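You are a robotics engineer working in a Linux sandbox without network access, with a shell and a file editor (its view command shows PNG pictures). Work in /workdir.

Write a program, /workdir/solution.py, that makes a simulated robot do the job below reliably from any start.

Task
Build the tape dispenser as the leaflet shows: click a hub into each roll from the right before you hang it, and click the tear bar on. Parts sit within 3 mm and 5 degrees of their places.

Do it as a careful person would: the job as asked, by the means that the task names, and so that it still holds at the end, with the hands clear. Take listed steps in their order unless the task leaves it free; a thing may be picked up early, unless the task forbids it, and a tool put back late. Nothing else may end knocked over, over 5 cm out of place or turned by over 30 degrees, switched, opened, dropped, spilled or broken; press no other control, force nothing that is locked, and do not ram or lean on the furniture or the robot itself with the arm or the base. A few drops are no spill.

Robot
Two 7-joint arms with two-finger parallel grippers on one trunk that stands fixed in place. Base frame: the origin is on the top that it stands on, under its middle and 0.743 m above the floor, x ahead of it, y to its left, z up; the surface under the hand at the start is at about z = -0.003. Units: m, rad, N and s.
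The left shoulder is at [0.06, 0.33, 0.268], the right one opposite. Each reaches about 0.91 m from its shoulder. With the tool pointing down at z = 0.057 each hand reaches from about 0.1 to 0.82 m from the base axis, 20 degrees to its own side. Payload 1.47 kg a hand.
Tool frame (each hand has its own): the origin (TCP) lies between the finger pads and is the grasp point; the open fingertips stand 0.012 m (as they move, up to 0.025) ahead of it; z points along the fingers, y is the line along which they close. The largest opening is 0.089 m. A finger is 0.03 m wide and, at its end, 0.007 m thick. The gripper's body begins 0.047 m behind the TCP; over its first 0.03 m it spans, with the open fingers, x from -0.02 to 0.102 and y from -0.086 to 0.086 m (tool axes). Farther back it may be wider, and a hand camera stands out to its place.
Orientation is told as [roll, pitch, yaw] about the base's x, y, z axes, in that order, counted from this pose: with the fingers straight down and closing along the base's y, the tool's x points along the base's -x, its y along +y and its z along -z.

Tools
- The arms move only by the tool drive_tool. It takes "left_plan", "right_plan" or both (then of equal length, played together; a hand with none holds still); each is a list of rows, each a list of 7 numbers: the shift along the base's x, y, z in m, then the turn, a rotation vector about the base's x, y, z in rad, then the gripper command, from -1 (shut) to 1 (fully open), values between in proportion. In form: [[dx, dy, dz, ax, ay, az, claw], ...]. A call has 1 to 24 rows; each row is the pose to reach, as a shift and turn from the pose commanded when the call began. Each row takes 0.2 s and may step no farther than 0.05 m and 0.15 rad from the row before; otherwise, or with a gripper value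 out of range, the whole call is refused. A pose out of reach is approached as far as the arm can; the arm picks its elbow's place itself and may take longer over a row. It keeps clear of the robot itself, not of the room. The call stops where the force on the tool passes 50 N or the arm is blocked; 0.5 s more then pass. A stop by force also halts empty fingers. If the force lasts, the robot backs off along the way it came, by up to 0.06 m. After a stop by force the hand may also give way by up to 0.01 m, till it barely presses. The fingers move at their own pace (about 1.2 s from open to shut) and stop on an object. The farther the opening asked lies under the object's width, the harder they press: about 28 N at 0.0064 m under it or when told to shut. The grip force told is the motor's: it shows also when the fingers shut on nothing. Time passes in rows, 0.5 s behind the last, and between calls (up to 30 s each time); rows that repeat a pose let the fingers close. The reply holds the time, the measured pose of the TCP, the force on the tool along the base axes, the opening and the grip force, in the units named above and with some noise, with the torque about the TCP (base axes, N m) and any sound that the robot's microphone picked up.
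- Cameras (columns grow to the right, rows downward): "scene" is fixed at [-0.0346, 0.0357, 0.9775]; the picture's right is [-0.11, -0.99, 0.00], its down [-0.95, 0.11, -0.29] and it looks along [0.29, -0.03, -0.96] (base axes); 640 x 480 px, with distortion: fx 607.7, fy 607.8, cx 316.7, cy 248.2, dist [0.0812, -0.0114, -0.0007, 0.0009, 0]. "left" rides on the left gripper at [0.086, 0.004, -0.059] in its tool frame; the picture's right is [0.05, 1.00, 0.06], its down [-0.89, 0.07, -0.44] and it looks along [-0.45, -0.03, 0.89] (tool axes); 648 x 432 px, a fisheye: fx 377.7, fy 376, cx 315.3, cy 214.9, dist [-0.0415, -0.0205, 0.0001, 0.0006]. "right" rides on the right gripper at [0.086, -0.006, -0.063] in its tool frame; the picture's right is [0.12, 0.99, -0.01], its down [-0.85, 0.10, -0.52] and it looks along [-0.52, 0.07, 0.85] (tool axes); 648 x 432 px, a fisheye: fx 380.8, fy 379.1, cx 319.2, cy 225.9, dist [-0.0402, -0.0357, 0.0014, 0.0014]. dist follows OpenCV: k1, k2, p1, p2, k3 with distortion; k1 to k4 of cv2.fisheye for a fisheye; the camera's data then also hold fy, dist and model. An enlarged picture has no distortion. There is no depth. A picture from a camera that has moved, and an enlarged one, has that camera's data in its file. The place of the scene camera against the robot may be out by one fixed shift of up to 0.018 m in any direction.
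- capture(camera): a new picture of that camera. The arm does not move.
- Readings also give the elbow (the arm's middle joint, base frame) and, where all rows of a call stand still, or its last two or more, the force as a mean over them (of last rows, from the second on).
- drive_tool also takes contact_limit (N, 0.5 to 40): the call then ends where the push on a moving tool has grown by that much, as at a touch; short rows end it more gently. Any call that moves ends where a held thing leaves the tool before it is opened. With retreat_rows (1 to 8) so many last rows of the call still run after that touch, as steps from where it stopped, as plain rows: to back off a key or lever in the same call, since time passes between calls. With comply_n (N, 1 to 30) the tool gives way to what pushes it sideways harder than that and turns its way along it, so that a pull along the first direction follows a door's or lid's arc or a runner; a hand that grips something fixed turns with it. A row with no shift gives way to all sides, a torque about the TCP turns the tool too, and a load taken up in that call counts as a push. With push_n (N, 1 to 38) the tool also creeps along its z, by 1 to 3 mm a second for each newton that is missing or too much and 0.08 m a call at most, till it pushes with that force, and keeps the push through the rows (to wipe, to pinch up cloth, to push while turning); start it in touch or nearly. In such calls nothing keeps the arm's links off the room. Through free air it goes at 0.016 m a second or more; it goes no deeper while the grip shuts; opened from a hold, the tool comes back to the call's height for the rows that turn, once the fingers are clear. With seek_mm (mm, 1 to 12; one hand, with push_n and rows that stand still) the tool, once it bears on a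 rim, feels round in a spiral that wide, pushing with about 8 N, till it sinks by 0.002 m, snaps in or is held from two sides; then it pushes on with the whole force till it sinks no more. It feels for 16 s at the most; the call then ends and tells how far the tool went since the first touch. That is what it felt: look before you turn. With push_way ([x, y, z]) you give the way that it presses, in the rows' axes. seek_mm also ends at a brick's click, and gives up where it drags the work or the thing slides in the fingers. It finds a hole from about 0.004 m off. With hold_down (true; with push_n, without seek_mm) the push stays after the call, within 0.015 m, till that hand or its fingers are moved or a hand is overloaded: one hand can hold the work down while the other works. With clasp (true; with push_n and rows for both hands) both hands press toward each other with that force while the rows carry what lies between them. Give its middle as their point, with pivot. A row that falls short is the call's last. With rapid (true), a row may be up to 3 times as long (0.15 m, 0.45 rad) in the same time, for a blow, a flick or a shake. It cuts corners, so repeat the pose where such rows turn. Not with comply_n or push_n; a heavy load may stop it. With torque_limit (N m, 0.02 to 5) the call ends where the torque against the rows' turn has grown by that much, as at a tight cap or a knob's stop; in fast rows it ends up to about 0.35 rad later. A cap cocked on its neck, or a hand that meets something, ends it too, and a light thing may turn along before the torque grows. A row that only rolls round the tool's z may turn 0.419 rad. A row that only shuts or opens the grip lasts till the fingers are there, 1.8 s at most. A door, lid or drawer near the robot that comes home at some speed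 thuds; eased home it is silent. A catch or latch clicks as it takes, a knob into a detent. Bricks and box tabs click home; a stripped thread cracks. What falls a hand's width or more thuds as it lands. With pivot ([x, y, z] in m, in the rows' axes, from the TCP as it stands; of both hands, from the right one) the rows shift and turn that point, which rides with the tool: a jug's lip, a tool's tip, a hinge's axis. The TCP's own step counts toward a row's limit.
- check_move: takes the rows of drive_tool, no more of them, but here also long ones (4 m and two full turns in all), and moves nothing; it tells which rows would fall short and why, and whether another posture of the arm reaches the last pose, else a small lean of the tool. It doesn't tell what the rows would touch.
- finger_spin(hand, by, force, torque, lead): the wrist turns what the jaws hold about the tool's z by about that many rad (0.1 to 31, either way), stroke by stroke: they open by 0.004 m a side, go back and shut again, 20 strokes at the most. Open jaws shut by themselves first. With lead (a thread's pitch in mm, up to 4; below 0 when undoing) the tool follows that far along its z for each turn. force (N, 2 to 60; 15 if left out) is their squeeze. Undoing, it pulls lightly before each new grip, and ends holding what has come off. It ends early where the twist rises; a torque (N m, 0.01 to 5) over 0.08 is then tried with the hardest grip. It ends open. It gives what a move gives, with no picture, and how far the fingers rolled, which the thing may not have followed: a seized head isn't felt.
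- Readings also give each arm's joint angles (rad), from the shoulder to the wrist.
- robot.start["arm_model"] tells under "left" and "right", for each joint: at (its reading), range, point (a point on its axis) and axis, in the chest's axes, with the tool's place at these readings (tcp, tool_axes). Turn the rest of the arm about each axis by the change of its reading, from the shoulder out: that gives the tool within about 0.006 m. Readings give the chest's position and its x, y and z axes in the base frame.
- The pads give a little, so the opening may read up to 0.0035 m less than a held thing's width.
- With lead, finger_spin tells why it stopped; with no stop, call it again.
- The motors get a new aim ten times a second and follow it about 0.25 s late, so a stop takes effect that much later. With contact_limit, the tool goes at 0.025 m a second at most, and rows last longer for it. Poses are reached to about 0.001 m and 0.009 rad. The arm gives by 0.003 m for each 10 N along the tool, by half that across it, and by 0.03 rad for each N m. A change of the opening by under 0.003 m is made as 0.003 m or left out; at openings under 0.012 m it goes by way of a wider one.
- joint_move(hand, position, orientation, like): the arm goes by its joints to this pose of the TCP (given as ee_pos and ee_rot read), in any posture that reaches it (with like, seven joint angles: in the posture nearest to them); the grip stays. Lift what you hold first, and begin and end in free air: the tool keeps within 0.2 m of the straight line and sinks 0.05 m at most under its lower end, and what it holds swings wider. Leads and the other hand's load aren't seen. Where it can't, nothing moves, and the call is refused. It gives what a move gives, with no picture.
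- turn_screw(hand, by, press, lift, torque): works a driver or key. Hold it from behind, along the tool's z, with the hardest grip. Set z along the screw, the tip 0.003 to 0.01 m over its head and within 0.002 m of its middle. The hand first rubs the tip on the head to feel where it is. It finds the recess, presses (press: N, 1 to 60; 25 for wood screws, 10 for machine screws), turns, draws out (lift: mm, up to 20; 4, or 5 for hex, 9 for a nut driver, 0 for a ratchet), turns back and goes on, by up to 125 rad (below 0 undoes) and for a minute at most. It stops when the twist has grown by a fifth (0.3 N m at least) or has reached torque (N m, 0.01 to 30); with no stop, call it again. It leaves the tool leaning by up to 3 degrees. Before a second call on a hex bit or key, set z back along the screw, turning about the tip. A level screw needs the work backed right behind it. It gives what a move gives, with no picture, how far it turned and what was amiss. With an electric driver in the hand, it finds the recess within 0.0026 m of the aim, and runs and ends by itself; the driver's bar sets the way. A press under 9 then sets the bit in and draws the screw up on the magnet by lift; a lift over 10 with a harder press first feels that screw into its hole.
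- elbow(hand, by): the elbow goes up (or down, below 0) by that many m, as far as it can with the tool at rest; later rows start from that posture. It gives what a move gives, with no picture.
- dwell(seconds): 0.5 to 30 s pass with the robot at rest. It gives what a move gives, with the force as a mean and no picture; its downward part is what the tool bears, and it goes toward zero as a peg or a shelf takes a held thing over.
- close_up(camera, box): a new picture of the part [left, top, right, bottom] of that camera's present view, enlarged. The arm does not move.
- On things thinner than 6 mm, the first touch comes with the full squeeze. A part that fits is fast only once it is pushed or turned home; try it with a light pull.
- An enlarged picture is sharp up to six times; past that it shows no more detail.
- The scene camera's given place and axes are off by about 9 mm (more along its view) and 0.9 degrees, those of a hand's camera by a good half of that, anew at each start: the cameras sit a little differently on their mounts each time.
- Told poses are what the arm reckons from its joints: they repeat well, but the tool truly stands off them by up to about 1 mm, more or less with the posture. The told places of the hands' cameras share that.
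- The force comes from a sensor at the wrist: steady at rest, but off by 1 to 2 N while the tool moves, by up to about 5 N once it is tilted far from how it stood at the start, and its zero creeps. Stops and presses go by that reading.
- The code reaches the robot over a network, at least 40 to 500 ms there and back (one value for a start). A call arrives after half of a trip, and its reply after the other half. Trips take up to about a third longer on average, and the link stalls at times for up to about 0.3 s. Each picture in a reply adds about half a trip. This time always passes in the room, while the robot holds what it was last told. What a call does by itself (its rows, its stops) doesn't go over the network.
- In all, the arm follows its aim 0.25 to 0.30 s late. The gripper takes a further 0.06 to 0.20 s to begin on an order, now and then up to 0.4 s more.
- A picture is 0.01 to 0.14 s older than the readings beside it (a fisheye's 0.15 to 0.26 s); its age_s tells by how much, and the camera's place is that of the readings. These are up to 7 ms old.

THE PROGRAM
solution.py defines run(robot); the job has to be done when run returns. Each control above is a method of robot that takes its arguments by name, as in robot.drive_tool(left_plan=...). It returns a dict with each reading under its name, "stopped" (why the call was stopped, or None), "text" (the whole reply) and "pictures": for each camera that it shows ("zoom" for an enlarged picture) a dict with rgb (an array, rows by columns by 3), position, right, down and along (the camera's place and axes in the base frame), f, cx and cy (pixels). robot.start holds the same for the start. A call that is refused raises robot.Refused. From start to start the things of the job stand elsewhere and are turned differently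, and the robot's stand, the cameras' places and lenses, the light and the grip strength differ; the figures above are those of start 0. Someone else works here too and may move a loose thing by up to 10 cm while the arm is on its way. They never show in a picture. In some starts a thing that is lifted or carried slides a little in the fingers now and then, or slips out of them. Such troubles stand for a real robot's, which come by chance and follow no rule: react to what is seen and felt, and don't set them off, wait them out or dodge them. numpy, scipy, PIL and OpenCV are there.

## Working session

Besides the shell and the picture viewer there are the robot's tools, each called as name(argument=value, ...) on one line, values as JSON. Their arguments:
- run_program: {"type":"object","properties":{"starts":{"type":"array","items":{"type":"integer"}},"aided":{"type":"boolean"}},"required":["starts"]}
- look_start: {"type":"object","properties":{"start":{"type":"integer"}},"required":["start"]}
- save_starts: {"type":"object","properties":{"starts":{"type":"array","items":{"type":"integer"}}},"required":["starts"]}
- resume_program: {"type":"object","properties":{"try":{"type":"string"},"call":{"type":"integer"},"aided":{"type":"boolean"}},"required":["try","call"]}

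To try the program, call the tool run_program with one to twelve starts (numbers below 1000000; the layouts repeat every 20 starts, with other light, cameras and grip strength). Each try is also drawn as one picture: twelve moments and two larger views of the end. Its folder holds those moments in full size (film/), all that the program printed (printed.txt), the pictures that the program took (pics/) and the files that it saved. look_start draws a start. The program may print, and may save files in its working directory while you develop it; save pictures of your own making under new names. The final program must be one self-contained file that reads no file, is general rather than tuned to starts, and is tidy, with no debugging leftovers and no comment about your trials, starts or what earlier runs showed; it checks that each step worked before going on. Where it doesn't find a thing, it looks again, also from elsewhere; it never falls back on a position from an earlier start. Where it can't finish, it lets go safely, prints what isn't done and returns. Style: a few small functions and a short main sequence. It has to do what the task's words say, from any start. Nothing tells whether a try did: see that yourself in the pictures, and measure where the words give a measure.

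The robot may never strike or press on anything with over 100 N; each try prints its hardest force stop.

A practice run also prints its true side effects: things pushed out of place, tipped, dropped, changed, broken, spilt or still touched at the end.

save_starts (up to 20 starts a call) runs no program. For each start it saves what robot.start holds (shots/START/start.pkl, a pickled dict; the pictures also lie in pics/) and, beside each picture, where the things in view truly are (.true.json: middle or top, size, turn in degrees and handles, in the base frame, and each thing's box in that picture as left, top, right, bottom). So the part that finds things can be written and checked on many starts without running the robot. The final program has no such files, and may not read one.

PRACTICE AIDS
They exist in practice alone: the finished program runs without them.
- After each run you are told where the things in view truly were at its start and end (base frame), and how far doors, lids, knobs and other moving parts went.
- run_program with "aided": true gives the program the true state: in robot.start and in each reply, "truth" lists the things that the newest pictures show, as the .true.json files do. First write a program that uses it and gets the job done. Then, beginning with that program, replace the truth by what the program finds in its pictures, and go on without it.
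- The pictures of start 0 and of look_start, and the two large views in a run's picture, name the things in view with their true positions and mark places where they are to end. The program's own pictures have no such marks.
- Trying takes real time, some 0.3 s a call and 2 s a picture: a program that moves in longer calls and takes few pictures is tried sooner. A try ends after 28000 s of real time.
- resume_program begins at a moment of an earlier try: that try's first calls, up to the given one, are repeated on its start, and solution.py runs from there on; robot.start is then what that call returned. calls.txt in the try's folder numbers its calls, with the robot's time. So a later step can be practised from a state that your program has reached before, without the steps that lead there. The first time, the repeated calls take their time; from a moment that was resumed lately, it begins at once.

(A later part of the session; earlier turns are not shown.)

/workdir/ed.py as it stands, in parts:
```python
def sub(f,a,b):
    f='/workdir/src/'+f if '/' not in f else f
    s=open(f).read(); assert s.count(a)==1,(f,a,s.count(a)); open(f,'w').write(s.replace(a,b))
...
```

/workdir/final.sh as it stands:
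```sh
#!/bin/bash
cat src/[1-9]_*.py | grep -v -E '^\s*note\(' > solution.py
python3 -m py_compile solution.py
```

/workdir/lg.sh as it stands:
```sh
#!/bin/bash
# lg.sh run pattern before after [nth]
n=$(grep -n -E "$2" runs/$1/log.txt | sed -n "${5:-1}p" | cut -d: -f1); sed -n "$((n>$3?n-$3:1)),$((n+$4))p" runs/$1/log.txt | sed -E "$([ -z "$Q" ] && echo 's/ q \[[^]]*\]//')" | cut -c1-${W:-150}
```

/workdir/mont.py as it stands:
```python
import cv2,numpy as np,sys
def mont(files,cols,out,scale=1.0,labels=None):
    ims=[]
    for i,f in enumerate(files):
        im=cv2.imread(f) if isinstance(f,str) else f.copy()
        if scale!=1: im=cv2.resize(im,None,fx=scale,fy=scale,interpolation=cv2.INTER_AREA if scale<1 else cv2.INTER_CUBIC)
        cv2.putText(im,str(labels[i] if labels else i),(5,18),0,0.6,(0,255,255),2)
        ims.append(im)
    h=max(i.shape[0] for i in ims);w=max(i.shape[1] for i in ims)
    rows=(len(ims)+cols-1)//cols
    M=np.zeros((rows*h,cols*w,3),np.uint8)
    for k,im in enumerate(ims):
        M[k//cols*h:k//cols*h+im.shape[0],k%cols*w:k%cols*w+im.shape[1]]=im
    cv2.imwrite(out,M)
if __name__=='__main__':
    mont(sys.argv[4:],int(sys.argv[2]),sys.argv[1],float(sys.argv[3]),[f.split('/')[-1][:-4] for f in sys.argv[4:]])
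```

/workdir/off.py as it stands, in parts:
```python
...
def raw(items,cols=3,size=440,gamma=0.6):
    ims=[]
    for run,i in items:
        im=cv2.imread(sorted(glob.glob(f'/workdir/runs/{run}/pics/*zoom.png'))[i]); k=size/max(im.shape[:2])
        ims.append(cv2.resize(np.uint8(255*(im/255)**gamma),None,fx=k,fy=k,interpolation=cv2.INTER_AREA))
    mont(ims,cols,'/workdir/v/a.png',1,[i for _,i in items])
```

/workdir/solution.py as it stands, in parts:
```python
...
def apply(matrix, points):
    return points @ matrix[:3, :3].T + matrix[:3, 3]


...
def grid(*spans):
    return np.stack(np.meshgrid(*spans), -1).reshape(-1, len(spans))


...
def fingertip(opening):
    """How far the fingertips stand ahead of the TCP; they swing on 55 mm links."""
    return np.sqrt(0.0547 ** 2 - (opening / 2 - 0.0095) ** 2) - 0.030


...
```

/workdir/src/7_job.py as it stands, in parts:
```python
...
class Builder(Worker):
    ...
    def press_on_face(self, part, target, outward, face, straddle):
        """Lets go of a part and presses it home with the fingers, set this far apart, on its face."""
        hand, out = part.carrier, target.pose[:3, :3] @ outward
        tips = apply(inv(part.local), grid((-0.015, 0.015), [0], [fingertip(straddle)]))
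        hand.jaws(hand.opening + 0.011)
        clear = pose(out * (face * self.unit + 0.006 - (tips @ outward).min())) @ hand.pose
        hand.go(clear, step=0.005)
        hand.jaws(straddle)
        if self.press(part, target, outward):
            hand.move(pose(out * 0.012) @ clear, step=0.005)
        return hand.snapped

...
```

run_program(starts=[407,500,501,505,510,511,515,516])

```text
start 407: the program ran to its end; ended at 955 s after 425 calls; force stops 0; side effects: none; picture: runs/049_start407/film.png
truly, at the start (base frame, m): tape dispenser base middle [0.271, -0.007, 0.021], turned 148.0 degrees; side plate middle [0.462, 0.283, 0.041], turned 78.0 degrees; side plate middle [0.45, 0.255, 0.041], turned 65.0 degrees; side plate middle [0.441, 0.182, 0.041], turned 78.0 degrees; side plate middle [0.429, 0.16, 0.041], turned 75.0 degrees; guide roller middle [0.356, 0.226, 0.019], turned 168.0 degrees; silver reflective tape roll middle [0.354, -0.219, 0.043], turned -5.0 degrees; yellow reflective tape roll middle [0.235, -0.209, 0.043], turned -5.0 degrees; tear bar middle [0.294, 0.211, 0.011], turned -113.0 degrees; tape hub middle [0.345, -0.327, 0.03], turned -5.0 degrees; tape hub middle [0.227, -0.317, 0.03], turned 175.0 degrees; tape dispenser leaflet middle [0.574, -0.063, 0.129], turned -100.0 degrees; reflective tape tray middle [0.29, -0.27, 0.014], turned -95.0 degrees; dispenser parts tray middle [0.381, 0.221, 0.009], turned -102.0 degrees
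truly, at the end (base frame, m): tape dispenser base middle [0.271, -0.007, 0.021], turned 148.0 degrees; side plate middle [0.231, -0.028, 0.042], turned 148.0 degrees; side plate middle [0.195, -0.005, 0.042], turned 148.0 degrees; side plate middle [0.27, -0.052, 0.042], turned 148.0 degrees; side plate middle [0.307, -0.075, 0.042], turned -32.0 degrees; guide roller middle [0.288, 0.022, 0.037], turned -122.0 degrees; silver reflective tape roll middle [0.291, -0.065, 0.066], turned 58.0 degrees; yellow reflective tape roll middle [0.215, -0.019, 0.066], turned 58.0 degrees; tear bar middle [0.311, 0.057, 0.029], turned -32.0 degrees; tape hub middle [0.289, -0.064, 0.066], turned 58.0 degrees; tape hub middle [0.213, -0.017, 0.066], turned -122.0 degrees; dispenser parts tray middle [0.381, 0.221, 0.009], turned -102.0 degrees; reflective tape tray middle [0.29, -0.27, 0.014], turned -95.0 degrees; tape dispenser leaflet middle [0.574, -0.063, 0.129], turned -100.0 degrees; ironing tub middle [0.506, 0.527, 0.038], turned -102.0 degrees; small orange t-shirt middle [0.426, 0.556, 0.031], its own corners (two of the hem, then the upper outer ends) [[0.342, 0.558, 0.003], [0.412, 0.562, 0.002], [0.449, 0.445, 0.001], [0.385, 0.64, 0.001]], the middle of its top edge [0.496, 0.514, 0.005], 20% lying open
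The tape dispenser is built.
real 1461 cpu 167

start 500: the program ran to its end; ended at 771 s after 402 calls; force stops 0; side effects: none; picture: runs/049_start500/film.png
truly, at the start (base frame, m): tape dispenser base middle [0.278, -0.043, 0.021], turned 19.0 degrees; side plate middle [0.371, 0.329, 0.04], turned 88.0 degrees; side plate middle [0.36, 0.26, 0.04], turned 96.0 degrees; side plate middle [0.367, 0.231, 0.04], turned 88.0 degrees; side plate middle [0.367, 0.167, 0.04], turned 88.0 degrees; guide roller middle [0.279, 0.259, 0.019], turned 178.0 degrees; silver reflective tape roll middle [0.356, -0.219, 0.042], turned 7.0 degrees; yellow reflective tape roll middle [0.243, -0.232, 0.042], turned 7.0 degrees; tear bar middle [0.231, 0.257, 0.017], turned 84.0 degrees; tape hub middle [0.368, -0.321, 0.029], turned -173.0 degrees; tape hub middle [0.255, -0.334, 0.029], turned 7.0 degrees; tape dispenser leaflet middle [0.561, -0.001, 0.13], turned -91.0 degrees; reflective tape tray middle [0.306, -0.279, 0.015], turned -83.0 degrees; dispenser parts tray middle [0.304, 0.258, 0.01], turned -92.0 degrees
truly, at the end (base frame, m): tape dispenser base middle [0.278, -0.043, 0.021], turned 19.0 degrees; side plate middle [0.207, -0.028, 0.041], turned 19.0 degrees; side plate middle [0.287, -0.001, 0.041], turned 19.0 degrees; side plate middle [0.326, 0.013, 0.041], turned 19.0 degrees; side plate middle [0.246, -0.015, 0.041], turned -161.0 degrees; guide roller middle [0.29, -0.072, 0.036], turned -71.0 degrees; silver reflective tape roll middle [0.224, -0.022, 0.064], turned -71.0 degrees; yellow reflective tape roll middle [0.306, 0.006, 0.064], turned -70.0 degrees; tear bar middle [0.302, -0.111, 0.029], turned -161.0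 degrees; tape hub middle [0.226, -0.021, 0.064], turned 109.0 degrees; tape hub middle [0.308, 0.007, 0.064], turned 109.0 degrees; reflective tape tray middle [0.306, -0.279, 0.015], turned -83.0 degrees; dispenser parts tray middle [0.303, 0.258, 0.01], turned -92.0 degrees; tape dispenser leaflet middle [0.561, -0.001, 0.13], turned -91.0 degrees; small orange t-shirt middle [0.307, 0.559, 0.032], its own corners (two of the hem, then the upper outer ends) [[0.223, 0.548, 0.003], [0.292, 0.563, 0.002], [0.347, 0.453, 0.002], [0.253, 0.635, 0.002]], the middle of its top edge [0.382, 0.529, 0.006], 20% lying open
The tape dispenser is built.
real 1251 cpu 160

start 501: the program ran to its end; ended at 1142 s after 503 calls; force stops 0; side effects: none; picture: runs/049_start501/film.png
truly, at the start (base frame, m): tape dispenser base middle [0.191, -0.132, 0.018], turned 164.0 degrees; side plate middle [0.392, 0.197, 0.038], turned 83.0 degrees; side plate middle [0.385, 0.123, 0.038], turned 69.0 degrees; side plate middle [0.388, 0.075, 0.038], turned 83.0 degrees; side plate middle [0.389, 0.043, 0.038], turned 83.0 degrees; guide roller middle [0.306, 0.13, 0.016], turned 173.0 degrees; yellow reflective tape roll middle [0.214, -0.323, 0.04], turned -3.0 degrees; silver reflective tape roll middle [0.333, -0.331, 0.04], turned -4.0 degrees; tear bar middle [0.258, 0.136, 0.014], turned 69.0 degrees; tape hub middle [0.327, -0.438, 0.027], turned -4.0 degrees; tape hub middle [0.209, -0.431, 0.027], turned -4.0 degrees; tape dispenser leaflet middle [0.552, -0.162, 0.126], turned -93.0 degrees; dispenser parts tray middle [0.332, 0.127, 0.006], turned -97.0 degrees; sleeve board leaflet middle [0.41, -1.031, 0.536], turned -98.0 degrees
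truly, at the end (base frame, m): tape dispenser base middle [0.191, -0.133, 0.018], turned 164.0 degrees; side plate middle [0.118, -0.152, 0.039], turned 164.0 degrees; side plate middle [0.202, -0.176, 0.039], turned 164.0 degrees; side plate middle [0.244, -0.188, 0.039], turned -16.0 degrees; side plate middle [0.159, -0.164, 0.039], turned -16.0 degrees; guide roller middle [0.2, -0.101, 0.034], turned -106.0 degrees; yellow reflective tape roll middle [0.225, -0.183, 0.063], turned -105.0 degrees; silver reflective tape roll middle [0.141, -0.159, 0.063], turned -106.0 degrees; tear bar middle [0.211, -0.061, 0.027], turned -16.0 degrees; tape hub middle [0.223, -0.182, 0.063], turned -106.0 degrees; tape hub middle [0.138, -0.158, 0.063], turned 74.0 degrees; reflective tape tray middle [0.27, -0.386, 0.012], turned -93.0 degrees; dispenser parts tray middle [0.332, 0.127, 0.006], turned -97.0 degrees; tape dispenser leaflet middle [0.552, -0.162, 0.126], turned -93.0 degrees; small orange t-shirt middle [0.353, 0.45, 0.029], its own corners (two of the hem, then the upper outer ends) [[0.269, 0.446, 0.0], [0.339, 0.455, -0.001], [0.384, 0.34, -0.002], [0.306, 0.531, -0.002]], the middle of its top edge [0.426, 0.413, 0.002], 20% lying open; ironing tub middle [0.435, 0.426, 0.035], turned -98.0 degrees
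Setback: the hub does not click in from this side.
The tape dispenser is built.
real 1773 cpu 179

start 505: the program ran to its end; ended at 951 s after 399 calls; force stops 0; side effects: none; picture: runs/049_start505/film.png
truly, at the start (base frame, m): tape dispenser base middle [0.355, -0.066, 0.016], turned 104.0 degrees; side plate middle [0.387, 0.277, 0.034], turned 78.0 degrees; side plate middle [0.395, 0.244, 0.034], turned 77.0 degrees; side plate middle [0.385, 0.198, 0.034], turned 77.0 degrees; side plate middle [0.374, 0.153, 0.034], turned 77.0 degrees; guide roller middle [0.307, 0.239, 0.014], turned -13.0 degrees; silver reflective tape roll middle [0.449, -0.216, 0.037], turned 8.0 degrees; yellow reflective tape roll middle [0.342, -0.23, 0.037], turned 8.0 degrees; tear bar middle [0.265, 0.255, 0.013], turned 80.0 degrees; tape hub middle [0.463, -0.313, 0.025], turned 8.0 degrees; tape hub middle [0.356, -0.327, 0.025], turned 8.0 degrees; reflective tape tray middle [0.403, -0.274, 0.011], turned -82.0 degrees; dispenser parts tray middle [0.33, 0.234, 0.006], turned -103.0 degrees; tape dispenser leaflet middle [0.623, -0.011, 0.126], turned -79.0 degrees; small orange t-shirt middle [0.423, 0.557, 0.029], its own corners (two of the hem, then the upper outer ends) [[0.395, 0.544, -0.001], [0.423, 0.54, -0.001], [0.499, 0.483, -0.001], [0.396, 0.655, -0.001]], the middle of its top edge [0.462, 0.592, 0.0], 20% lying open
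truly, at the end (base frame, m): tape dispenser base middle [0.355, -0.066, 0.016], turned 104.0 degrees; side plate middle [0.325, -0.094, 0.035], turned 105.0 degrees; side plate middle [0.315, -0.055, 0.035], turned -76.0 degrees; side plate middle [0.305, -0.017, 0.035], turned 104.0 degrees; side plate middle [0.336, -0.133, 0.035], turned 104.0 degrees; guide roller middle [0.384, -0.059, 0.031], turned -166.0 degrees; silver reflective tape roll middle [0.331, -0.117, 0.057], turned -166.0 degrees; yellow reflective tape roll middle [0.311, -0.04, 0.057], turned 15.0 degrees; tear bar middle [0.421, -0.049, 0.024], turned -76.0 degrees; tape hub middle [0.31, -0.038, 0.057], turned -165.0 degrees; tape hub middle [0.33, -0.115, 0.057], turned 15.0 degrees; reflective tape tray middle [0.403, -0.274, 0.011], turned -82.0 degrees; dispenser parts tray middle [0.33, 0.234, 0.006], turned -103.0 degrees; tape dispenser leaflet middle [0.623, -0.011, 0.126], turned -79.0 degrees; small orange t-shirt middle [0.423, 0.557, 0.029], its own corners (two of the hem, then the upper outer ends) [[0.395, 0.544, -0.001], [0.423, 0.54, -0.001], [0.499, 0.483, -0.001], [0.396, 0.655, -0.001]], the middle of its top edge [0.462, 0.592, 0.0], 20% lying open; ironing tub middle [0.336, 0.547, 0.032], turned -82.0 degrees
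The tape dispenser is built.
real 1439 cpu 164

start 510: the program ran to its end; ended at 934 s after 407 calls; force stops 0; side effects: none; picture: runs/049_start510/film.png
truly, at the start (base frame, m): tape dispenser base middle [0.256, -0.089, 0.015], turned -72.0 degrees; side plate middle [0.414, 0.231, 0.034], turned 91.0 degrees; side plate middle [0.403, 0.182, 0.034], turned 82.0 degrees; side plate middle [0.406, 0.096, 0.034], turned 87.0 degrees; side plate middle [0.392, 0.069, 0.034], turned 83.0 degrees; guide roller middle [0.314, 0.152, 0.013], turned 173.0 degrees; yellow reflective tape roll middle [0.242, -0.309, 0.037], turned 2.0 degrees; silver reflective tape roll middle [0.355, -0.306, 0.037], turned 2.0 degrees; tear bar middle [0.262, 0.166, 0.012], turned 94.0 degrees; tape hub middle [0.359, -0.408, 0.024], turned 2.0 degrees; tape hub middle [0.246, -0.411, 0.024], turned 2.0 degrees; tape dispenser leaflet middle [0.583, -0.044, 0.125], turned -94.0 degrees; dispenser parts tray middle [0.339, 0.149, 0.005], turned -97.0 degrees; reflective tape tray middle [0.301, -0.361, 0.01], turned -88.0 degrees
truly, at the end (base frame, m): tape dispenser base middle [0.256, -0.089, 0.015], turned -72.0 degrees; side plate middle [0.297, -0.098, 0.035], turned 108.0 degrees; side plate middle [0.31, -0.137, 0.035], turned 108.0 degrees; side plate middle [0.284, -0.058, 0.035], turned 108.0 degrees; side plate middle [0.272, -0.019, 0.035], turned 108.0 degrees; guide roller middle [0.226, -0.099, 0.031], turned 18.0 degrees; yellow reflective tape roll middle [0.278, -0.036, 0.058], turned -162.0 degrees; silver reflective tape roll middle [0.303, -0.115, 0.058], turned -159.0 degrees; tear bar middle [0.188, -0.111, 0.024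], turned 108.0 degrees; tape hub middle [0.278, -0.039, 0.058], turned -162.0 degrees; tape hub middle [0.304, -0.118, 0.058], turned -162.0 degrees; dispenser parts tray middle [0.338, 0.149, 0.005], turned -97.0 degrees; reflective tape tray middle [0.301, -0.361, 0.01], turned -88.0 degrees; tape dispenser leaflet middle [0.583, -0.044, 0.125], turned -94.0 degrees; small orange t-shirt middle [0.308, 0.476, 0.028], its own corners (two of the hem, then the upper outer ends) [[0.225, 0.465, -0.001], [0.293, 0.48, -0.002], [0.349, 0.37, -0.003], [0.253, 0.552, -0.003]], the middle of its top edge [0.383, 0.447, 0.001], 20% lying open; ironing tub middle [0.391, 0.461, 0.035], turned -92.0 degrees
The tape dispenser is built.
real 1452 cpu 170

start 511: the program ran to its end; ended at 933 s after 510 calls; force stops 0; side effects: none; picture: runs/049_start511/film.png
truly, at the start (base frame, m): tape dispenser base middle [0.266, -0.099, 0.022], turned 10.0 degrees; side plate middle [0.371, 0.226, 0.042], turned 93.0 degrees; side plate middle [0.376, 0.199, 0.042], turned 91.0 degrees; side plate middle [0.367, 0.128, 0.042], turned 102.0 degrees; side plate middle [0.377, 0.097, 0.042], turned 91.0 degrees; guide roller middle [0.284, 0.172, 0.02], turned -179.0 degrees; silver reflective tape roll middle [0.431, -0.243, 0.044], turned -170.0 degrees; yellow reflective tape roll middle [0.313, -0.263, 0.044], turned 10.0 degrees; tear bar middle [0.234, 0.175, 0.018], turned 85.0 degrees; tape hub middle [0.449, -0.349, 0.031], turned -170.0 degrees; tape hub middle [0.333, -0.368, 0.031], turned -170.0 degrees; reflective tape tray middle [0.382, -0.308, 0.016], turned -80.0 degrees; dispenser parts tray middle [0.31, 0.172, 0.011], turned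 -89.0 degrees; tape dispenser leaflet middle [0.612, -0.011, 0.13], turned -83.0 degrees
truly, at the end (base frame, m): tape dispenser base middle [0.266, -0.099, 0.022], turned 10.0 degrees; side plate middle [0.196, -0.071, 0.043], turned -171.0 degrees; side plate middle [0.238, -0.065, 0.043], turned -171.0 degrees; side plate middle [0.282, -0.057, 0.043], turned 9.0 degrees; side plate middle [0.324, -0.05, 0.043], turned 9.0 degrees; guide roller middle [0.272, -0.132, 0.038], turned 100.0 degrees; silver reflective tape roll middle [0.214, -0.068, 0.067], turned -80.0 degrees; yellow reflective tape roll middle [0.301, -0.054, 0.067], turned -81.0 degrees; tear bar middle [0.278, -0.172, 0.031], turned -170.0 degrees; tape hub middle [0.303, -0.054, 0.067], turned 99.0 degrees; tape hub middle [0.217, -0.068, 0.067], turned -81.0 degrees; reflective tape tray middle [0.382, -0.308, 0.016], turned -80.0 degrees; dispenser parts tray middle [0.31, 0.172, 0.011], turned -89.0 degrees; tape dispenser leaflet middle [0.612, -0.011, 0.13], turned -83.0 degrees
Setback: the hub does not click in from this side.
Setback: the hub is not in the hand as it should be.
The tape dispenser is built.
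real 1498 cpu 177

start 515: the program ran to its end; ended at 824 s after 405 calls; force stops 0; side effects: none; picture: runs/049_start515/film.png
truly, at the start (base frame, m): tape dispenser base middle [0.283, -0.022, 0.014], turned 40.0 degrees; side plate middle [0.384, 0.305, 0.032], turned -119.0 degrees; side plate middle [0.369, 0.258, 0.032], turned 76.0 degrees; side plate middle [0.369, 0.173, 0.032], turned 77.0 degrees; side plate middle [0.346, 0.149, 0.032], turned 76.0 degrees; guide roller middle [0.281, 0.238, 0.012], turned 166.0 degrees; silver reflective tape roll middle [0.317, -0.232, 0.034], turned 2.0 degrees; yellow reflective tape roll middle [0.209, -0.236, 0.034], turned 1.0 degrees; tear bar middle [0.216, 0.248, 0.01], turned 67.0 degrees; tape hub middle [0.321, -0.33, 0.022], turned 2.0 degrees; tape hub middle [0.212, -0.334, 0.022], turned 2.0 degrees; tape dispenser leaflet middle [0.536, -0.096, 0.124], turned -94.0 degrees; dispenser parts tray middle [0.304, 0.232, 0.003], turned -104.0 degrees; reflective tape tray middle [0.265, -0.285, 0.008], turned -88.0 degrees; small orange t-shirt middle [0.47, 0.529, 0.027], its own corners (two of the hem, then the upper outer ends) [[0.44, 0.522, -0.003], [0.466, 0.511, -0.003], [0.527, 0.439, -0.004], [0.466, 0.63, -0.003]], the middle of its top edge [0.516, 0.554, -0.003], 20% lying open
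truly, at the end (base frame, m): tape dispenser base middle [0.283, -0.022, 0.014], turned 40.0 degrees; side plate middle [0.276, 0.019, 0.033], turned 40.0 degrees; side plate middle [0.245, -0.008, 0.033], turned -140.0 degrees; side plate middle [0.214, -0.033, 0.033], turned -140.0 degrees; side plate middle [0.306, 0.043, 0.033], turned 40.0 degrees; guide roller middle [0.302, -0.046, 0.029], turned 130.0 degrees; silver reflective tape roll middle [0.228, -0.022, 0.055], turned -51.0 degrees; yellow reflective tape roll middle [0.289, 0.03, 0.055], turned 130.0 degrees; tear bar middle [0.327, -0.074, 0.022], turned 40.0 degrees; tape hub middle [0.23, -0.02, 0.055], turned -51.0 degrees; tape hub middle [0.291, 0.032, 0.055], turned 129.0 degrees; reflective tape tray middle [0.265, -0.285, 0.008], turned -88.0 degrees; dispenser parts tray middle [0.304, 0.232, 0.003], turned -104.0 degrees; tape dispenser leaflet middle [0.536, -0.096, 0.124], turned -94.0 degrees; ironing tub middle [0.383, 0.538, 0.032], turned -95.0 degrees; small orange t-shirt middle [0.47, 0.529, 0.027], its own corners (two of the hem, then the upper outer ends) [[0.44, 0.522, -0.003], [0.466, 0.511, -0.003], [0.527, 0.439, -0.004], [0.466, 0.63, -0.003]], the middle of its top edge [0.516, 0.554, -0.003], 20% lying open
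The tape dispenser is built.
real 1357 cpu 168

start 516: the program ran to its end; ended at 836 s after 417 calls; force stops 0; side effects: none; picture: runs/049_start516/film.png
truly, at the start (base frame, m): tape dispenser base middle [0.266, 0.018, 0.019], turned -97.0 degrees; side plate middle [0.453, 0.35, 0.038], turned 74.0 degrees; side plate middle [0.44, 0.319, 0.038], turned -106.0 degrees; side plate middle [0.425, 0.258, 0.038], turned 74.0 degrees; side plate middle [0.424, 0.189, 0.038], turned 70.0 degrees; guide roller middle [0.349, 0.305, 0.017], turned 164.0 degrees; silver reflective tape roll middle [0.36, -0.177, 0.04], turned 171.0 degrees; yellow reflective tape roll middle [0.25, -0.16, 0.04], turned 171.0 degrees; tear bar middle [0.303, 0.316, 0.016], turned -91.0 degrees; tape hub middle [0.344, -0.277, 0.028], turned -9.0 degrees; tape hub middle [0.233, -0.26, 0.028], turned -9.0 degrees; dispenser parts tray middle [0.372, 0.298, 0.008], turned -106.0 degrees; tape dispenser leaflet middle [0.587, -0.117, 0.129], turned -97.0 degrees; small orange t-shirt middle [0.569, 0.579, 0.031], its own corners (two of the hem, then the upper outer ends) [[0.538, 0.574, 0.002], [0.563, 0.562, 0.001], [0.62, 0.485, 0.001], [0.57, 0.68, 0.002]], the middle of its top edge [0.615, 0.601, 0.002], 20% lying open; ironing tub middle [0.482, 0.594, 0.038], turned -99.0 degrees; small orange t-shirt middle [0.4, 0.618, 0.031], its own corners (two of the hem, then the upper outer ends) [[0.316, 0.616, 0.003], [0.386, 0.624, 0.002], [0.429, 0.508, 0.001], [0.355, 0.7, 0.001]], the middle of its top edge [0.472, 0.58, 0.005], 20% lying open
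truly, at the end (base frame, m): tape dispenser base middle [0.266, 0.018, 0.019], turned -96.0 degrees; side plate middle [0.309, 0.075, 0.039], turned 84.0 degrees; side plate middle [0.295, -0.048, 0.039], turned -96.0 degrees; side plate middle [0.305, 0.035, 0.039], turned 84.0 degrees; side plate middle [0.3, -0.006, 0.039], turned -97.0 degrees; guide roller middle [0.235, 0.023, 0.034], turned -6.0 degrees; silver reflective tape roll middle [0.307, 0.058, 0.061], turned -6.0 degrees; yellow reflective tape roll middle [0.298, -0.024, 0.061], turned -7.0 degrees; tear bar middle [0.196, 0.026, 0.027], turned -97.0 degrees; tape hub middle [0.306, 0.055, 0.061], turned 174.0 degrees; tape hub middle [0.297, -0.027, 0.061], turned 174.0 degrees; reflective tape tray middle [0.296, -0.221, 0.013], turned -99.0 degrees; dispenser parts tray middle [0.372, 0.298, 0.008], turned -106.0 degrees; tape dispenser leaflet middle [0.587, -0.117, 0.129], turned -97.0 degrees
Setback: the tear bar is not where it was.
The tape dispenser is built.
real 1326 cpu 167
```

```bash
cd /workdir && for r in runs/04[5689]*; do echo -n "$(basename $r): "; grep -h -E "^CLICK" $r/log.txt 2>/dev/null | awk '{printf "%s %s | ", $2, $3}'; echo; done; grep -n -E "view 9[0-3] |#37[0-4] " runs/048_start407/log.txt | cut -c1-120
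```

```text
045_start200: True 29.5 | True 19.4 | True 16.1 | 
045_start209: True 16.3 | True 32.7 | True 27 | 
045_start300: True 17.1 | True 25.4 | True 32.6 | 
045_start302: True 10.7 | True 25.9 | True 30.3 | 
045_start303: 
045_start304: 
045_start307: 
045_start308: True 5.98 | True 21.5 | True 22.7 | 
045_start311: 
045_start312: True 23.3 | True 30.3 | False 36.5 | True 29.1 | 
045_start315: True 24.1 | True 19.1 | True 22.4 | 
045_start319: True 27.9 | True 24.2 | True 27.7 | 
046_start301: True 17.4 | False 37.2 | True 15.9 | True 25.8 | 
046_start305: True 33.9 | True 29.6 | True 20.1 | 
046_start310: True 13.8 | True 25.8 | True 30.5 | 
046_start316: True 31.6 | True 34.4 | True 21.5 | 
046_start317: True 32.7 | True 28 | True 24.3 | 
046_start318: True 11.7 | True 19.3 | True 18 | 
046_start323: True 33.9 | True 24.2 | False 36.1 | True 23.9 | 
046_start324: True 25 | True 18.5 | True 22.4 | 
046_start327: True 25 | True 25 | True 26.8 | 
046_start331: True 32.5 | True 15.1 | True 19.2 | 
048_start407: True 26.5 | True 24.3 | True 28.1 | 
048_start421: True 31.2 | False 37.6 | True 24.6 | True 28.7 | 
048_start423: True 14.9 | True 20.9 | False 36 | True 17.5 | 
048_start427: True 25 | True 32.4 | True 25.6 | 
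048_start432: True 27.3 | True 21.3 | False 36.1 | True 21.6 | 
048_start447: True 25.9 | True 18.3 | True 30.2 | 
049_start407: True 26.3 | True 24.9 | True 28.9 | 
049_start500: True 5.01 | True 17.7 | True 22.4 | 
049_start501: True 12.7 | False 37.1 | True 17.5 | True 21.9 | 
049_start505: True 27 | True 27.3 | True 27.1 | 
049_start510: True 25.2 | True 32.1 | True 19.4 | 
049_start511: True 10.3 | True 15.9 | False 22.8 | True 23.9 | 
049_start515: True 17.2 | True 28.7 | True 33.2 | 
049_start516: True 21.9 | True 31.3 | True 36.9 | 
694:  view 90 right
698:  view 91 right
713:  #370 l 856.3 [297.5 4 198.8] [-1.3 -0.41 0] F [-0.6, 2.3, 0.8] w 81.6 q [0.5, -0.4, 0.0, 2.9, 2.0, 1.0, 1.7] 
714:  #371 r 857.9 [378.7 -78.2 217.2] [-1.3 0.412 -3.14] F [-0.1, 0.6, -0.2] w 44.5 q [-2.4, 0.3, 2.6, 2.7, 1.6, 1.1, -
715:  #372 l 859.8 [304.3 -64 181.7] [-1.3 -0.41 0] F [-0.7, 2.4, 0.8] w 81.6 q [0.6, -0.1, 0.2, 2.7, 2.3, 1.0, 1.6] 
716:  view 92 left
717:  view 93 right
```

```bash
cd /workdir && W=200 ./lg.sh 049_start511 "not in the hand" 62 12
```

```text
  #356 r 664.3 [329.8 -120.8 200.5] [-1.37 0.42 2.95] F [16.6, -0.4, 12.8] w 29.5 
P 19.2 43.4
  #357 r 665.6 [328.2 -120.8 200.3] [-1.37 0.42 2.95] F [18.7, -1.3, 12.4] w 29.5 
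P 21 43.3
  #358 r 667 [326.1 -121.2 199.9] [-1.37 0.424 2.95] F [20.9, -1.6, 13.0] w 29.5 
P 23.3 42.9
  #359 r 667.9 [325.1 -121 199.5] [-1.38 0.424 2.95] F [20.1, -2.0, 13.9] w 29.3 
P 22.9 41.7
KEYS {'right hand out of reach, approached as far as the arm can': "row 1 (row 1: the arm would meet the robot's body; short by 0.003 m and 0.0 rad)"}
  #360 r 668.7 [325 -121 199.5] [-1.38 0.424 2.95] F [20.0, -2.0, 14.0] w 29.3  right hand out of reach, approached as far as the arm can: row 1 (row 1: the arm would meet the robot's body; short by 0
CLICK False 22.8 27.1
  #361 l 669.9 [285.2 -96.6 172] [-1.29 -0.37 -0.042] F [-9.7, 2.4, -11.0] w 81.1 
  #362 l 670.7 [285.2 -96.6 172] [-1.29 -0.37 -0.044] F [-9.8, 2.4, -10.8] w 81.1  right hand out of reach, approached as far as the arm can: row 1 (row 1: the arm would meet the robot's body; short b
  #363 l 671.9 [285.2 -96.6 172] [-1.29 -0.37 -0.044] F [-9.6, 2.4, -10.7] w 81.1 
  #364 l 673 [285.2 -96.6 171.9] [-1.29 -0.37 -0.046] F [-9.7, 2.4, -11.2] w 81.1 
  #365 r 674.2 [319.3 -120.2 195.4] [-1.37 0.413 2.96] F [9.6, -2.6, 10.3] w 29.3 
  view 86 left
fits yellow roll [0.844]
fits yellow roll [0.842 0.38 0.601 0.829 0.833 0.829]
hold yellow roll 0.844 0.842 [1.32 0.761 -1.85] [0.067 -0.001 -0.002] [1.95 -0.167 2.63]
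  #367 r 677.7 [345.9 -117 203.4] [-1.35 0.379 3.02] F [-26.1, 1.1, 5.0] w 29.3 
PRINT Setback: the hub does not click in from this side.
  #368 l 679.7 [290.5 -96.5 174.1] [-1.29 -0.375 -0.033] F [-0.2, -0.4, -1.0] w 81.1 
  #369 r 680.9 [358.3 -121.2 207.3] [-1.35 0.4 2.98] F [0.1, -0.4, 0.6] w 29.3 
  #370 l 683.2 [287.2 -29.7 194.5] [-1.29 -0.375 -0.033] F [-0.1, 0.2, -1.6] w 81.1 
  #371 r 684.8 [340.8 -187.1 219.8] [-1.35 0.402 2.98] F [0.3, -0.4, 0.5] w 29.3 
  #372 l 685.8 [287 -29.6 201.1] [-1.29 -0.375 -0.033] F [0.2, -0.2, -0.7] w 81.1 
  #373 JM right 687.9 [423.2 -104.9 332.8] [-1.11 0.742 -2.83] [-0.302 -0.318 0.281 2.42 1.35 1.46 -1.33] 0.029 None
  #374 JM right 689.2 [402.3 53.8 483.3] [-0.77 1.06 -2.17] [-0.283 -0.206 0.611 1.92 1.34 1.46 -1.34] 0.029 None
  #375 JM right 690.6 [262 164.1 664.6] [0.103 1.29 -0.958] [-0.298 -0.098 0.967 1.41 1.34 1.47 -1.34] 0.029 None
  #376 JM right 691.9 [69.6 116.1 857.5] [1.34 1.1 0.58] [-0.115 -0.012 1.09 0.904 1.38 1.48 -1.34] 0.029 None
  #377 JM right 693.1 [124.9 140.7 802] [0.542 1.17 -0.449] [-0.108 -0.003 1.1 0.901 1.03 1.46 -1] 0.029 None
  #378 JM right 694.3 [190.7 145.2 759.1] [0.098 1.02 -1.21] [-0.124 -0.012 1.1 0.908 0.703 1.44 -0.682] 0.029 None
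  #379 JM right 696 [262.7 129.6 732.9] [-0.012 0.88 -1.72] [-0.124 0.002 1.13 0.897 0.335 1.42 -0.332] 0.029 None
  #380 JM right 698.8 [334 96 726.6] [-0.005 0.839 -2.15] [-0.134 -0.003 1.13 0.901 0.007 1.4 0] 0.029 None
  #381 JM right 700.8 [376.5 49.2 636.8] [0.002 0.646 -2.26] [0.873 -0.131 0.003 1.24 0 1.39 -0.002] 0.029 None
  #382 JM right 702 [397.9 -15.6 540.5] [-0.006 0.445 -2.39] [0.803 -0.255 -0.044 1.56 -0.01 1.4 0.009] 0.029 None
  #383 JM right 703.1 [392.5 -90.3 439.6] [0.004 0.241 -2.52] [0.607 -0.377 0.014 1.88 0.002 1.4 -0.002] 0.029 None
  #384 JM right 704.4 [359.2 -166.5 339.1] [-0.002 0.042 -2.64] [0.485 -0.503 0.01 2.2 0.007 1.4 -0.003] 0.029 None
STEP hub of the yellow roll
chose 1.62 right [0.316 -0.183 0.25] [1.35 -0.275 0] -2.72
chose 2 left [0.34 0.08 0.216] [-0.361 0.172 0] -1.64
  #385 l 709 [326 41.2 213.3] [-0.398 -0.6 -1.05] F [0.0, -0.5, -1.2] w 81.1 
  #386 l 711.4 [346.6 79.1 220] [-0.159 -0.384 -1.6] F [0.1, -0.5, -1.0] w 81.1 
  #387 r 714.7 [316.6 -182.3 250.8] [-1.33 0.616 3.08] F [0.3, -0.2, 0.5] w 29.3 
  #388 elbow right [-0.08 -0.345 0.53]
  #389 elbow right [-0.068 -0.312 0.536]
  #390 r 718 [316.7 -182.4 250.8] [-1.33 0.616 3.08] F [0.0, -0.4, 0.3] w 29.3 
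  #391 l 721.5 [277.5 6.4 208.7] [-0.77 -0.756 -0.492] F [0.0, 0.1, -0.7] w 81.1 
  #392 elbow left [0.045 0.46 0.535]
  #393 elbow left [0.018 0.441 0.541]
  #394 l 725.8 [241.7 -32.7 192.1] [-1.35 -0.566 0.089] F [-0.2, -0.1, -1.4] w 81.1 
  #395 r 727.2 [330 -115.3 237.5] [-1.33 0.614 3.08] F [0.0, -0.3, 0.7] w 29.3 
  #396 l 728.8 [254.9 -100.8 178.9] [-1.35 -0.566 0.089] F [0.3, -0.2, -1.1] w 81.1 
  view 87 left
  view 88 right
fits yellow roll [0.921]
fits yellow roll [0.921 0.37 0.92 0.918 0.917 0.922]
hold yellow roll 0.921 0.922 [-0.073 0.238 0.027] [0.07 0.002 -0.004] [1.88 0.072 2.66]
fits hub [0.201]
fits hub [0.201 0.201 0.201 0.201 0.201 0.201]
hold hub 0.201 0.201 [0 0 0] [0 0 0] [-43.1 3.98 15.9]
PRINT Setback: the hub is not in the hand as it should be.
  #399 l 732 [255 -100.4 178.6] [-1.35 -0.566 0.089] F [0.2, -0.1, -1.1] w 81.1 
  #400 r 733.1 [330.2 -115.4 237.7] [-1.33 0.616 3.08] F [0.1, -0.2, 0.6] w 29.3 
  #401 l 734.7 [241.1 -32.7 191.3] [-1.35 -0.565 0.091] F [0.0, 0.1, -1.0] w 81.1 
  #402 r 736.3 [316.4 -182.8 250.7] [-1.33 0.616 3.08] F [0.1, -0.1, 0.4] w 29.3 
  #403 l 737.3 [241.2 -32.8 199.1] [-1.35 -0.566 0.089] F [0.4, 0.0, -1.3] w 81.1 
chose 2.05 left [0.34 0.08 0.216] [-0.379 0.131 0] -2.29
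  #404 l 741.4 [293.2 26 208] [-0.143 -0.845 -1.29] F [0.3, -0.3, -0.9] w 81.1 
  #405 l 744.8 [340.4 80.4 215.7] [0.154 -0.375 -2.31] F [0.1, -0.1, -1.3] w 81.1 
  #406 r 748.2 [389.4 -264.1 205.9] [-0.134 0.59 -2.01] F [0.3, 0.0, 0.4] w 28.8 
  #407 r 751.2 [445.5 -326.3 170.6] [0 0 -1.4] F [0.3, -0.1, 0.0] w 28.8 
  #408 r 756.6 [445 -326.2 76] [0 0 -1.4] F [0.5, -0.2, 0.0] w 28.8 {'contact_limit': 5}
KEYS {'stopped in row 5 (right hand)': "the force on the tool changed by as much as was asked; the commanded pose now lies on the row's line, as far along as the tool got"}
```

```bash
cd /workdir && W=170 ./lg.sh 049_start511 "SHORT hub" 32 26 2; rm -f v/a.png; python3 - <<'E'
from off import *
raw([('049_start511',i) for i in (84,85,86,87,88)],cols=3,size=440)
E
```

```text
  #329 r 626.2 [372.8 -178.9 235] [-1.3 0.396 3.14] F [0.3, -0.2, 0.4] w 43.9 
  #330 l 629.6 [294.7 5.6 205.1] [-0.858 -0.644 -0.398] F [-0.8, 0.2, -1.7] w 81.1 
  #331 elbow left [0.042 0.438 0.545]
  #332 l 633 [297.6 -28.2 201.2] [-1.3 -0.393 0] F [0.0, 0.0, -1.2] w 81.1 
  #333 r 634.2 [378.8 -111.2 217.5] [-1.3 0.394 3.14] F [0.2, -0.3, 0.4] w 43.9 
  #334 l 635.8 [304.7 -97.2 183.7] [-1.3 -0.387 0.002] F [-0.1, 0.0, -1.0] w 81.1 
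  view 82 left
  view 83 right
fits yellow roll [0.893]
fits yellow roll [0.893 0.405 0.468 0.88 0.881 0.792]
hold yellow roll 0.893 0.893 [-0.239 -0.327 0.186] [0.067 0.011 0.003] [2.31 -0.327 2.91]
fits hub [0.758]
fits hub [0.353 0.149 0.346 0.756 0.755 0.562]
hold hub 0.758 0.756 [1.61 0.211 -0.38] [0.009 -0.123 -0.001] [-20.7 0.211 12.4]
compare [[0.852 0.906] [332 141] [1.2 -1.5 0.3 -61.4 0.8 -26.3]] [[0.437 0.744] [19 246] [-0.2 0.4 -0 10.2 1.7 4.3]]
off [-8.37 1.39 -5.26] [-0.005 0.133 0.009]
  #337 r 639 [376.9 -117.3 217.1] [-1.36 0.414 2.99] F [0.3, -0.2, 0.5] w 43.9 
  #338 r 640.2 [371.6 -117 214.4] [-1.36 0.414 2.99] F [0.3, -0.2, 0.3] w 43.9 {'contact_limit': 8}
  view 84 left
  view 85 right
fits yellow roll [0.898]
fits yellow roll [0.898 0.38 0.462 0.897 0.896 0.801]
hold yellow roll 0.898 0.898 [1.28 0.157 -1.55] [0.068 -0.001 -0.001] [2.35 -0.37 2.89]
fits hub [0.77]
fits hub [0.168 0.351 0.292 0.746 0.741 0.77]
hold hub 0.77 0.77 [-1.21 0.149 0.357] [0.017 -0.005 -0.017] [-22.1 0.183 13.1]
compare [[0.87 0.9] [332 138] [1.5 -1.7 0.8 -62.2 0.5 -26.1]] [[0 0.77] [0 247] [-0.4 0.5 -0.2 13.9 -0.6 6.3]]
off [1.81 -0.299 -0.879] [-0.004 0.002 0.016]
  #341 r 643.5 [364.1 -118.2 211.8] [-1.36 0.398 2.98] F [0.3, -0.3, 0.4] w 43.9 {'contact_limit': 8}
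  #342 r 644.7 [363.2 -117.3 212.1] [-1.35 0.4 2.98] F [0.3, -0.2, 0.5] w 43.9 {'contact_limit': 8}
  #343 r 645.9 [364 -118.3 211.9] [-1.35 0.398 2.99] F [0.4, -0.3, 0.5] w 43.9 {'contact_limit': 8}
  #344 r 650.3 [332.8 -117.7 199.2] [-1.35 0.403 2.98] F [4.0, -0.1, 1.4] w 43.9 {'contact_limit': 8}
SHORT hub [3.08 0.57 0.13]
  #345 r 651.9 [332.5 -118.3 197.2] [-1.35 0.4 2.98] F [5.1, -0.8, -3.2] w 53.5 
  #346 r 653.2 [344.4 -118.6 201.4] [-1.35 0.402 2.98] F [0.1, -0.2, 0.6] w 54.7 
  #347 r 655.2 [344.7 -118.5 204.7] [-1.36 0.4 2.98] F [-2.4, -0.7, 8.6] w 30 
P 0 45.8
  #348 r 656.2 [343.4 -118.8 204.5] [-1.36 0.402 2.98] F [0.8, -1.2, 8.9] w 30 
P 3.08 45.4
  #349 r 657.1 [342 -119.1 204.1] [-1.36 0.403 2.97] F [3.3, -0.7, 9.3] w 30 
P 5.55 45.4
  #350 r 658.1 [340.2 -119.1 203.5] [-1.36 0.405 2.97] F [4.8, -1.0, 10.1] w 30 
P 7.24 45
  #351 r 659.1 [338.4 -119.9 203.6] [-1.37 0.409 2.97] F [7.1, -0.2, 10.1] w 30 
P 9.37 45.1
  #352 r 660.1 [336.9 -119.7 202.9] [-1.37 0.412 2.96] F [9.6, -0.9, 10.2] w 30 
P 11.7 44.8
  #353 r 661.1 [335.4 -119.8 202.2] [-1.37 0.414 2.96] F [11.4, -1.0, 10.8] w 30 
P 13.6 44.9
  #354 r 662 [333.5 -120.5 201.8] [-1.37 0.415 2.96] F [13.5, -0.5, 11.0] w 30 
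P 15.6 44.5
  #355 r 663 [332 -120.3 201.3] [-1.37 0.417 2.96] F [14.6, -0.4, 11.8] w 29.5 
P 17 44.1
  #356 r 664.3 [329.8 -120.8 200.5] [-1.37 0.42 2.95] F [16.6, -0.4, 12.8] w 29.5 
P 19.2 43.4
  #357 r 665.6 [328.2 -120.8 200.3] [-1.37 0.42 2.95] F [18.7, -1.3, 12.4] w 29.5 
P 21 43.3
  #358 r 667 [326.1 -121.2 199.9] [-1.37 0.424 2.95] F [20.9, -1.6, 13.0] w 29.5 
P 23.3 42.9
```

View /workdir/v/a.png

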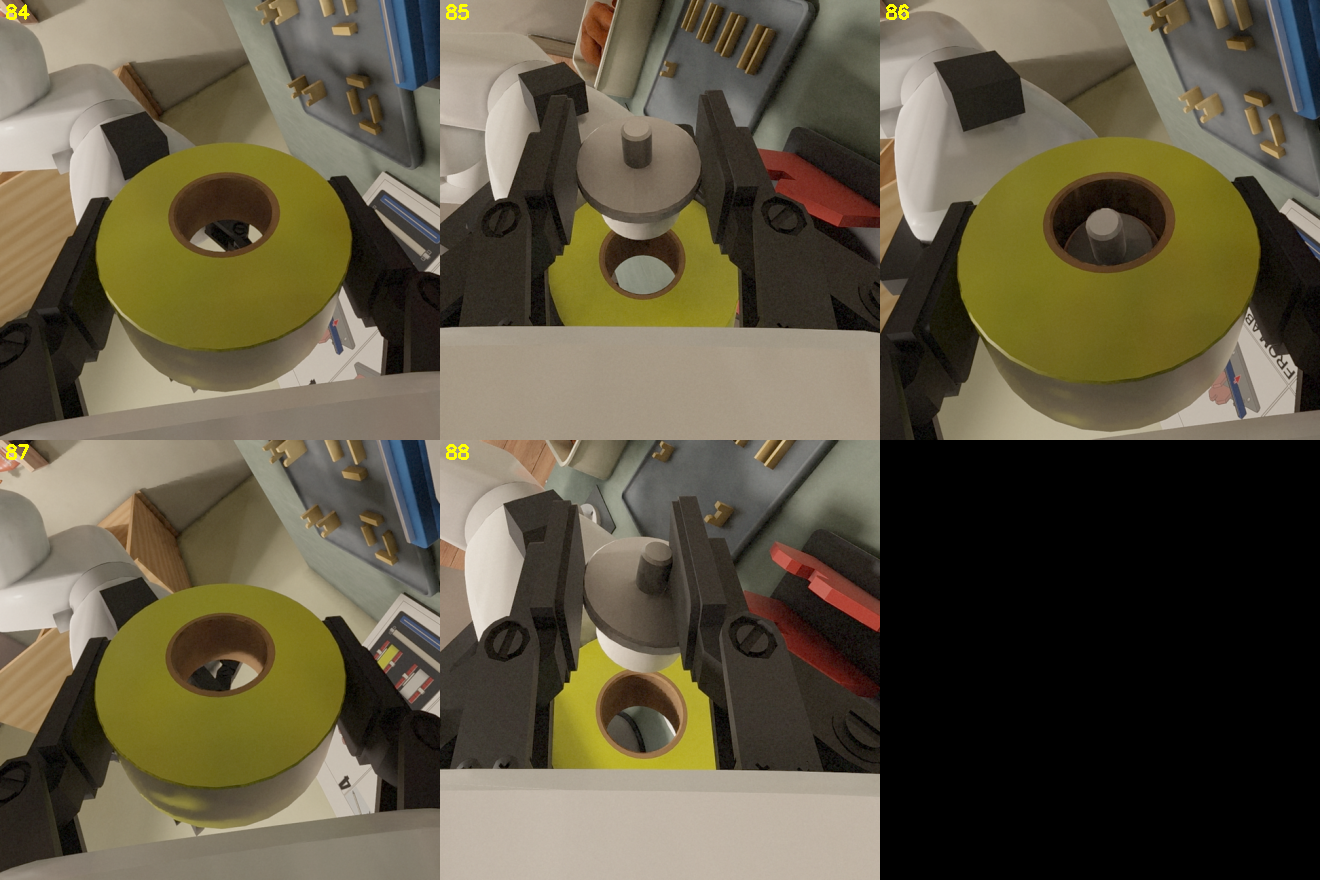

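```bash
cd /workdir && python3 - <<'E'
from ed import *
f='src/7_job.py'
sub(f,'''        tips = apply(inv(part.local), grid((-0.015, 0.015), [0], [fingertip(straddle)]))
''','''        fingers = apply(inv(part.local), grid((-0.017, 0.017), [0], (-0.03, 0)) + fingertip(straddle) * Z)
''')
sub(f,'(tips @ outward).min()','(fingers @ outward).min()')
E
sed -n '/def press_on_face/,/return hand.snapped/p' src/7_job.py; python3 resume.py 048_start407 372 8 --next && tail -3 solution.py | cut -c1-100
```

```text
    def press_on_face(self, part, target, outward, face, straddle):
        """Lets go of a part and presses it home with the fingers, set this far apart, on its face."""
        hand, out = part.carrier, target.pose[:3, :3] @ outward
        fingers = apply(inv(part.local), grid((-0.017, 0.017), [0], (-0.03, 0)) + fingertip(straddle) * Z)
        hand.jaws(hand.opening + 0.011)
        clear = pose(out * (face * self.unit + 0.006 - (fingers @ outward).min())) @ hand.pose
        hand.go(clear, step=0.005)
        hand.jaws(straddle)
        if self.press(part, target, outward):
            hand.move(pose(out * 0.012) @ clear, step=0.005)
        return hand.snapped
            if p.pose is not None: note("END", p.name, p.pose[:3, 3] * 1000, p.pose[:3, 0], p.scale)
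        open("log.txt", "w").write("\n".join(LOGF) + "\n"); pickle.dump(VIEWS, open("views.pkl", "wb
        _print("real", round(time.time() - T0), "cpu", round(time.process_time()))
```

resume_program(try="048_start407", call=372)

```text
start 407: the program ran to its end; ended at 1135 s after 119 calls; force stops 0; side effects: none; picture: runs/050_start407/film.png
truly, at the start (base frame, m): tape dispenser base middle [0.271, -0.007, 0.021], turned 148.0 degrees; side plate middle [0.462, 0.283, 0.041], turned 78.0 degrees; side plate middle [0.45, 0.255, 0.041], turned 65.0 degrees; side plate middle [0.441, 0.182, 0.041], turned 78.0 degrees; side plate middle [0.429, 0.16, 0.041], turned 75.0 degrees; guide roller middle [0.356, 0.226, 0.019], turned 168.0 degrees; silver reflective tape roll middle [0.354, -0.219, 0.043], turned -5.0 degrees; yellow reflective tape roll middle [0.235, -0.209, 0.043], turned -5.0 degrees; tear bar middle [0.294, 0.211, 0.011], turned -113.0 degrees; tape hub middle [0.345, -0.327, 0.03], turned -5.0 degrees; tape hub middle [0.227, -0.317, 0.03], turned 175.0 degrees; tape dispenser leaflet middle [0.574, -0.063, 0.129], turned -100.0 degrees; reflective tape tray middle [0.29, -0.27, 0.014], turned -95.0 degrees; dispenser parts tray middle [0.381, 0.221, 0.009], turned -102.0 degrees
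truly, at the end (base frame, m): tape dispenser base middle [0.271, -0.007, 0.021], turned 148.0 degrees; side plate middle [0.306, -0.075, 0.042], turned 148.0 degrees; side plate middle [0.27, -0.052, 0.042], turned 149.0 degrees; side plate middle [0.195, -0.006, 0.042], turned 148.0 degrees; side plate middle [0.231, -0.028, 0.042], turned 149.0 degrees; guide roller middle [0.288, 0.022, 0.037], turned -122.0 degrees; silver reflective tape roll middle [0.29, -0.065, 0.066], turned -126.0 degrees; yellow reflective tape roll middle [0.216, -0.019, 0.066], turned 59.0 degrees; tear bar middle [0.311, 0.057, 0.029], turned -32.0 degrees; tape hub middle [0.288, -0.064, 0.066], turned 58.0 degrees; tape hub middle [0.213, -0.017, 0.066], turned 59.0 degrees; reflective tape tray middle [0.29, -0.27, 0.014], turned -95.0 degrees; dispenser parts tray middle [0.381, 0.221, 0.009], turned -102.0 degrees; tape dispenser leaflet middle [0.574, -0.063, 0.129], turned -100.0 degrees
Setback: the yellow roll has slid in the fingers.
The tape dispenser is built.
real 1372 cpu 31
```

```bash
cd /workdir && ./final.sh && cp solution.py final_v11.py && rm -rf src_v11 && cp -r src src_v11 && md5sum solution.py && wc -l solution.py && awk 'length>120' solution.py | wc -l && grep -n -E "note\(|open\(|pickle|truth|\bstart [0-9]" solution.py; (python3 -m pyflakes solution.py 2>/dev/null || true); sed -n 1,60p solution.py; ls runs/050_start407/film
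```

```text
c1417f54b14dca52a0f987cec11ccb00  solution.py
1720 solution.py
0
"""Builds the tape dispenser as its leaflet shows.

Parts are found by laying models of their edges over the hand cameras' pictures, again just
before each grip and each insertion. Poses are 4x4 matrices in m. The parts' own measures are
in mm at nominal size; the kit's true size is measured on its base.
"""
from contextlib import suppress
from copy import copy
from dataclasses import dataclass, replace
from functools import lru_cache
from itertools import product

import cv2
import numpy as np
from numpy import pi
from numpy.linalg import inv, norm
from scipy.spatial import Delaunay
from scipy.spatial.distance import cdist
from scipy.spatial.transform import Rotation

MM = 0.001
X, Y, Z = np.eye(3)
DOWN = np.diag([-1.0, 1.0, -1.0])
SIDES = 1, -1
AROUND = X, Y, -X, -Y
WIDE_OPEN = 0.089
TRIES = 12


class Setback(Exception):
    """A step did not work; it may be tried again after a new look."""


# ---------------------------------------------------------------- geometry

def turn(vector):
    return Rotation.from_rotvec(vector).as_matrix()


def rotvec(matrix):
    return Rotation.from_matrix(matrix).as_rotvec()


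def wrap(angle):
    return (angle + pi) % (2 * pi) - pi


def pose(place=(0, 0, 0), axes=np.eye(3)):
    matrix = np.eye(4)
    matrix[:3, :3], matrix[:3, 3] = axes, place
    return matrix


def apply(matrix, points):
    return points @ matrix[:3, :3].T + matrix[:3, 3]


BACK, HALF_TURN = pose(-0.07 * Z), pose(axes=turn(pi * Z))


00_0s.png
01_45s.png
02_92s.png
03_140s.png
04_202s.png
05_282s.png
06_355s.png
07_488s.png
08_677s.png
09_881s.png
10_979s.png
11_1135s.png
```

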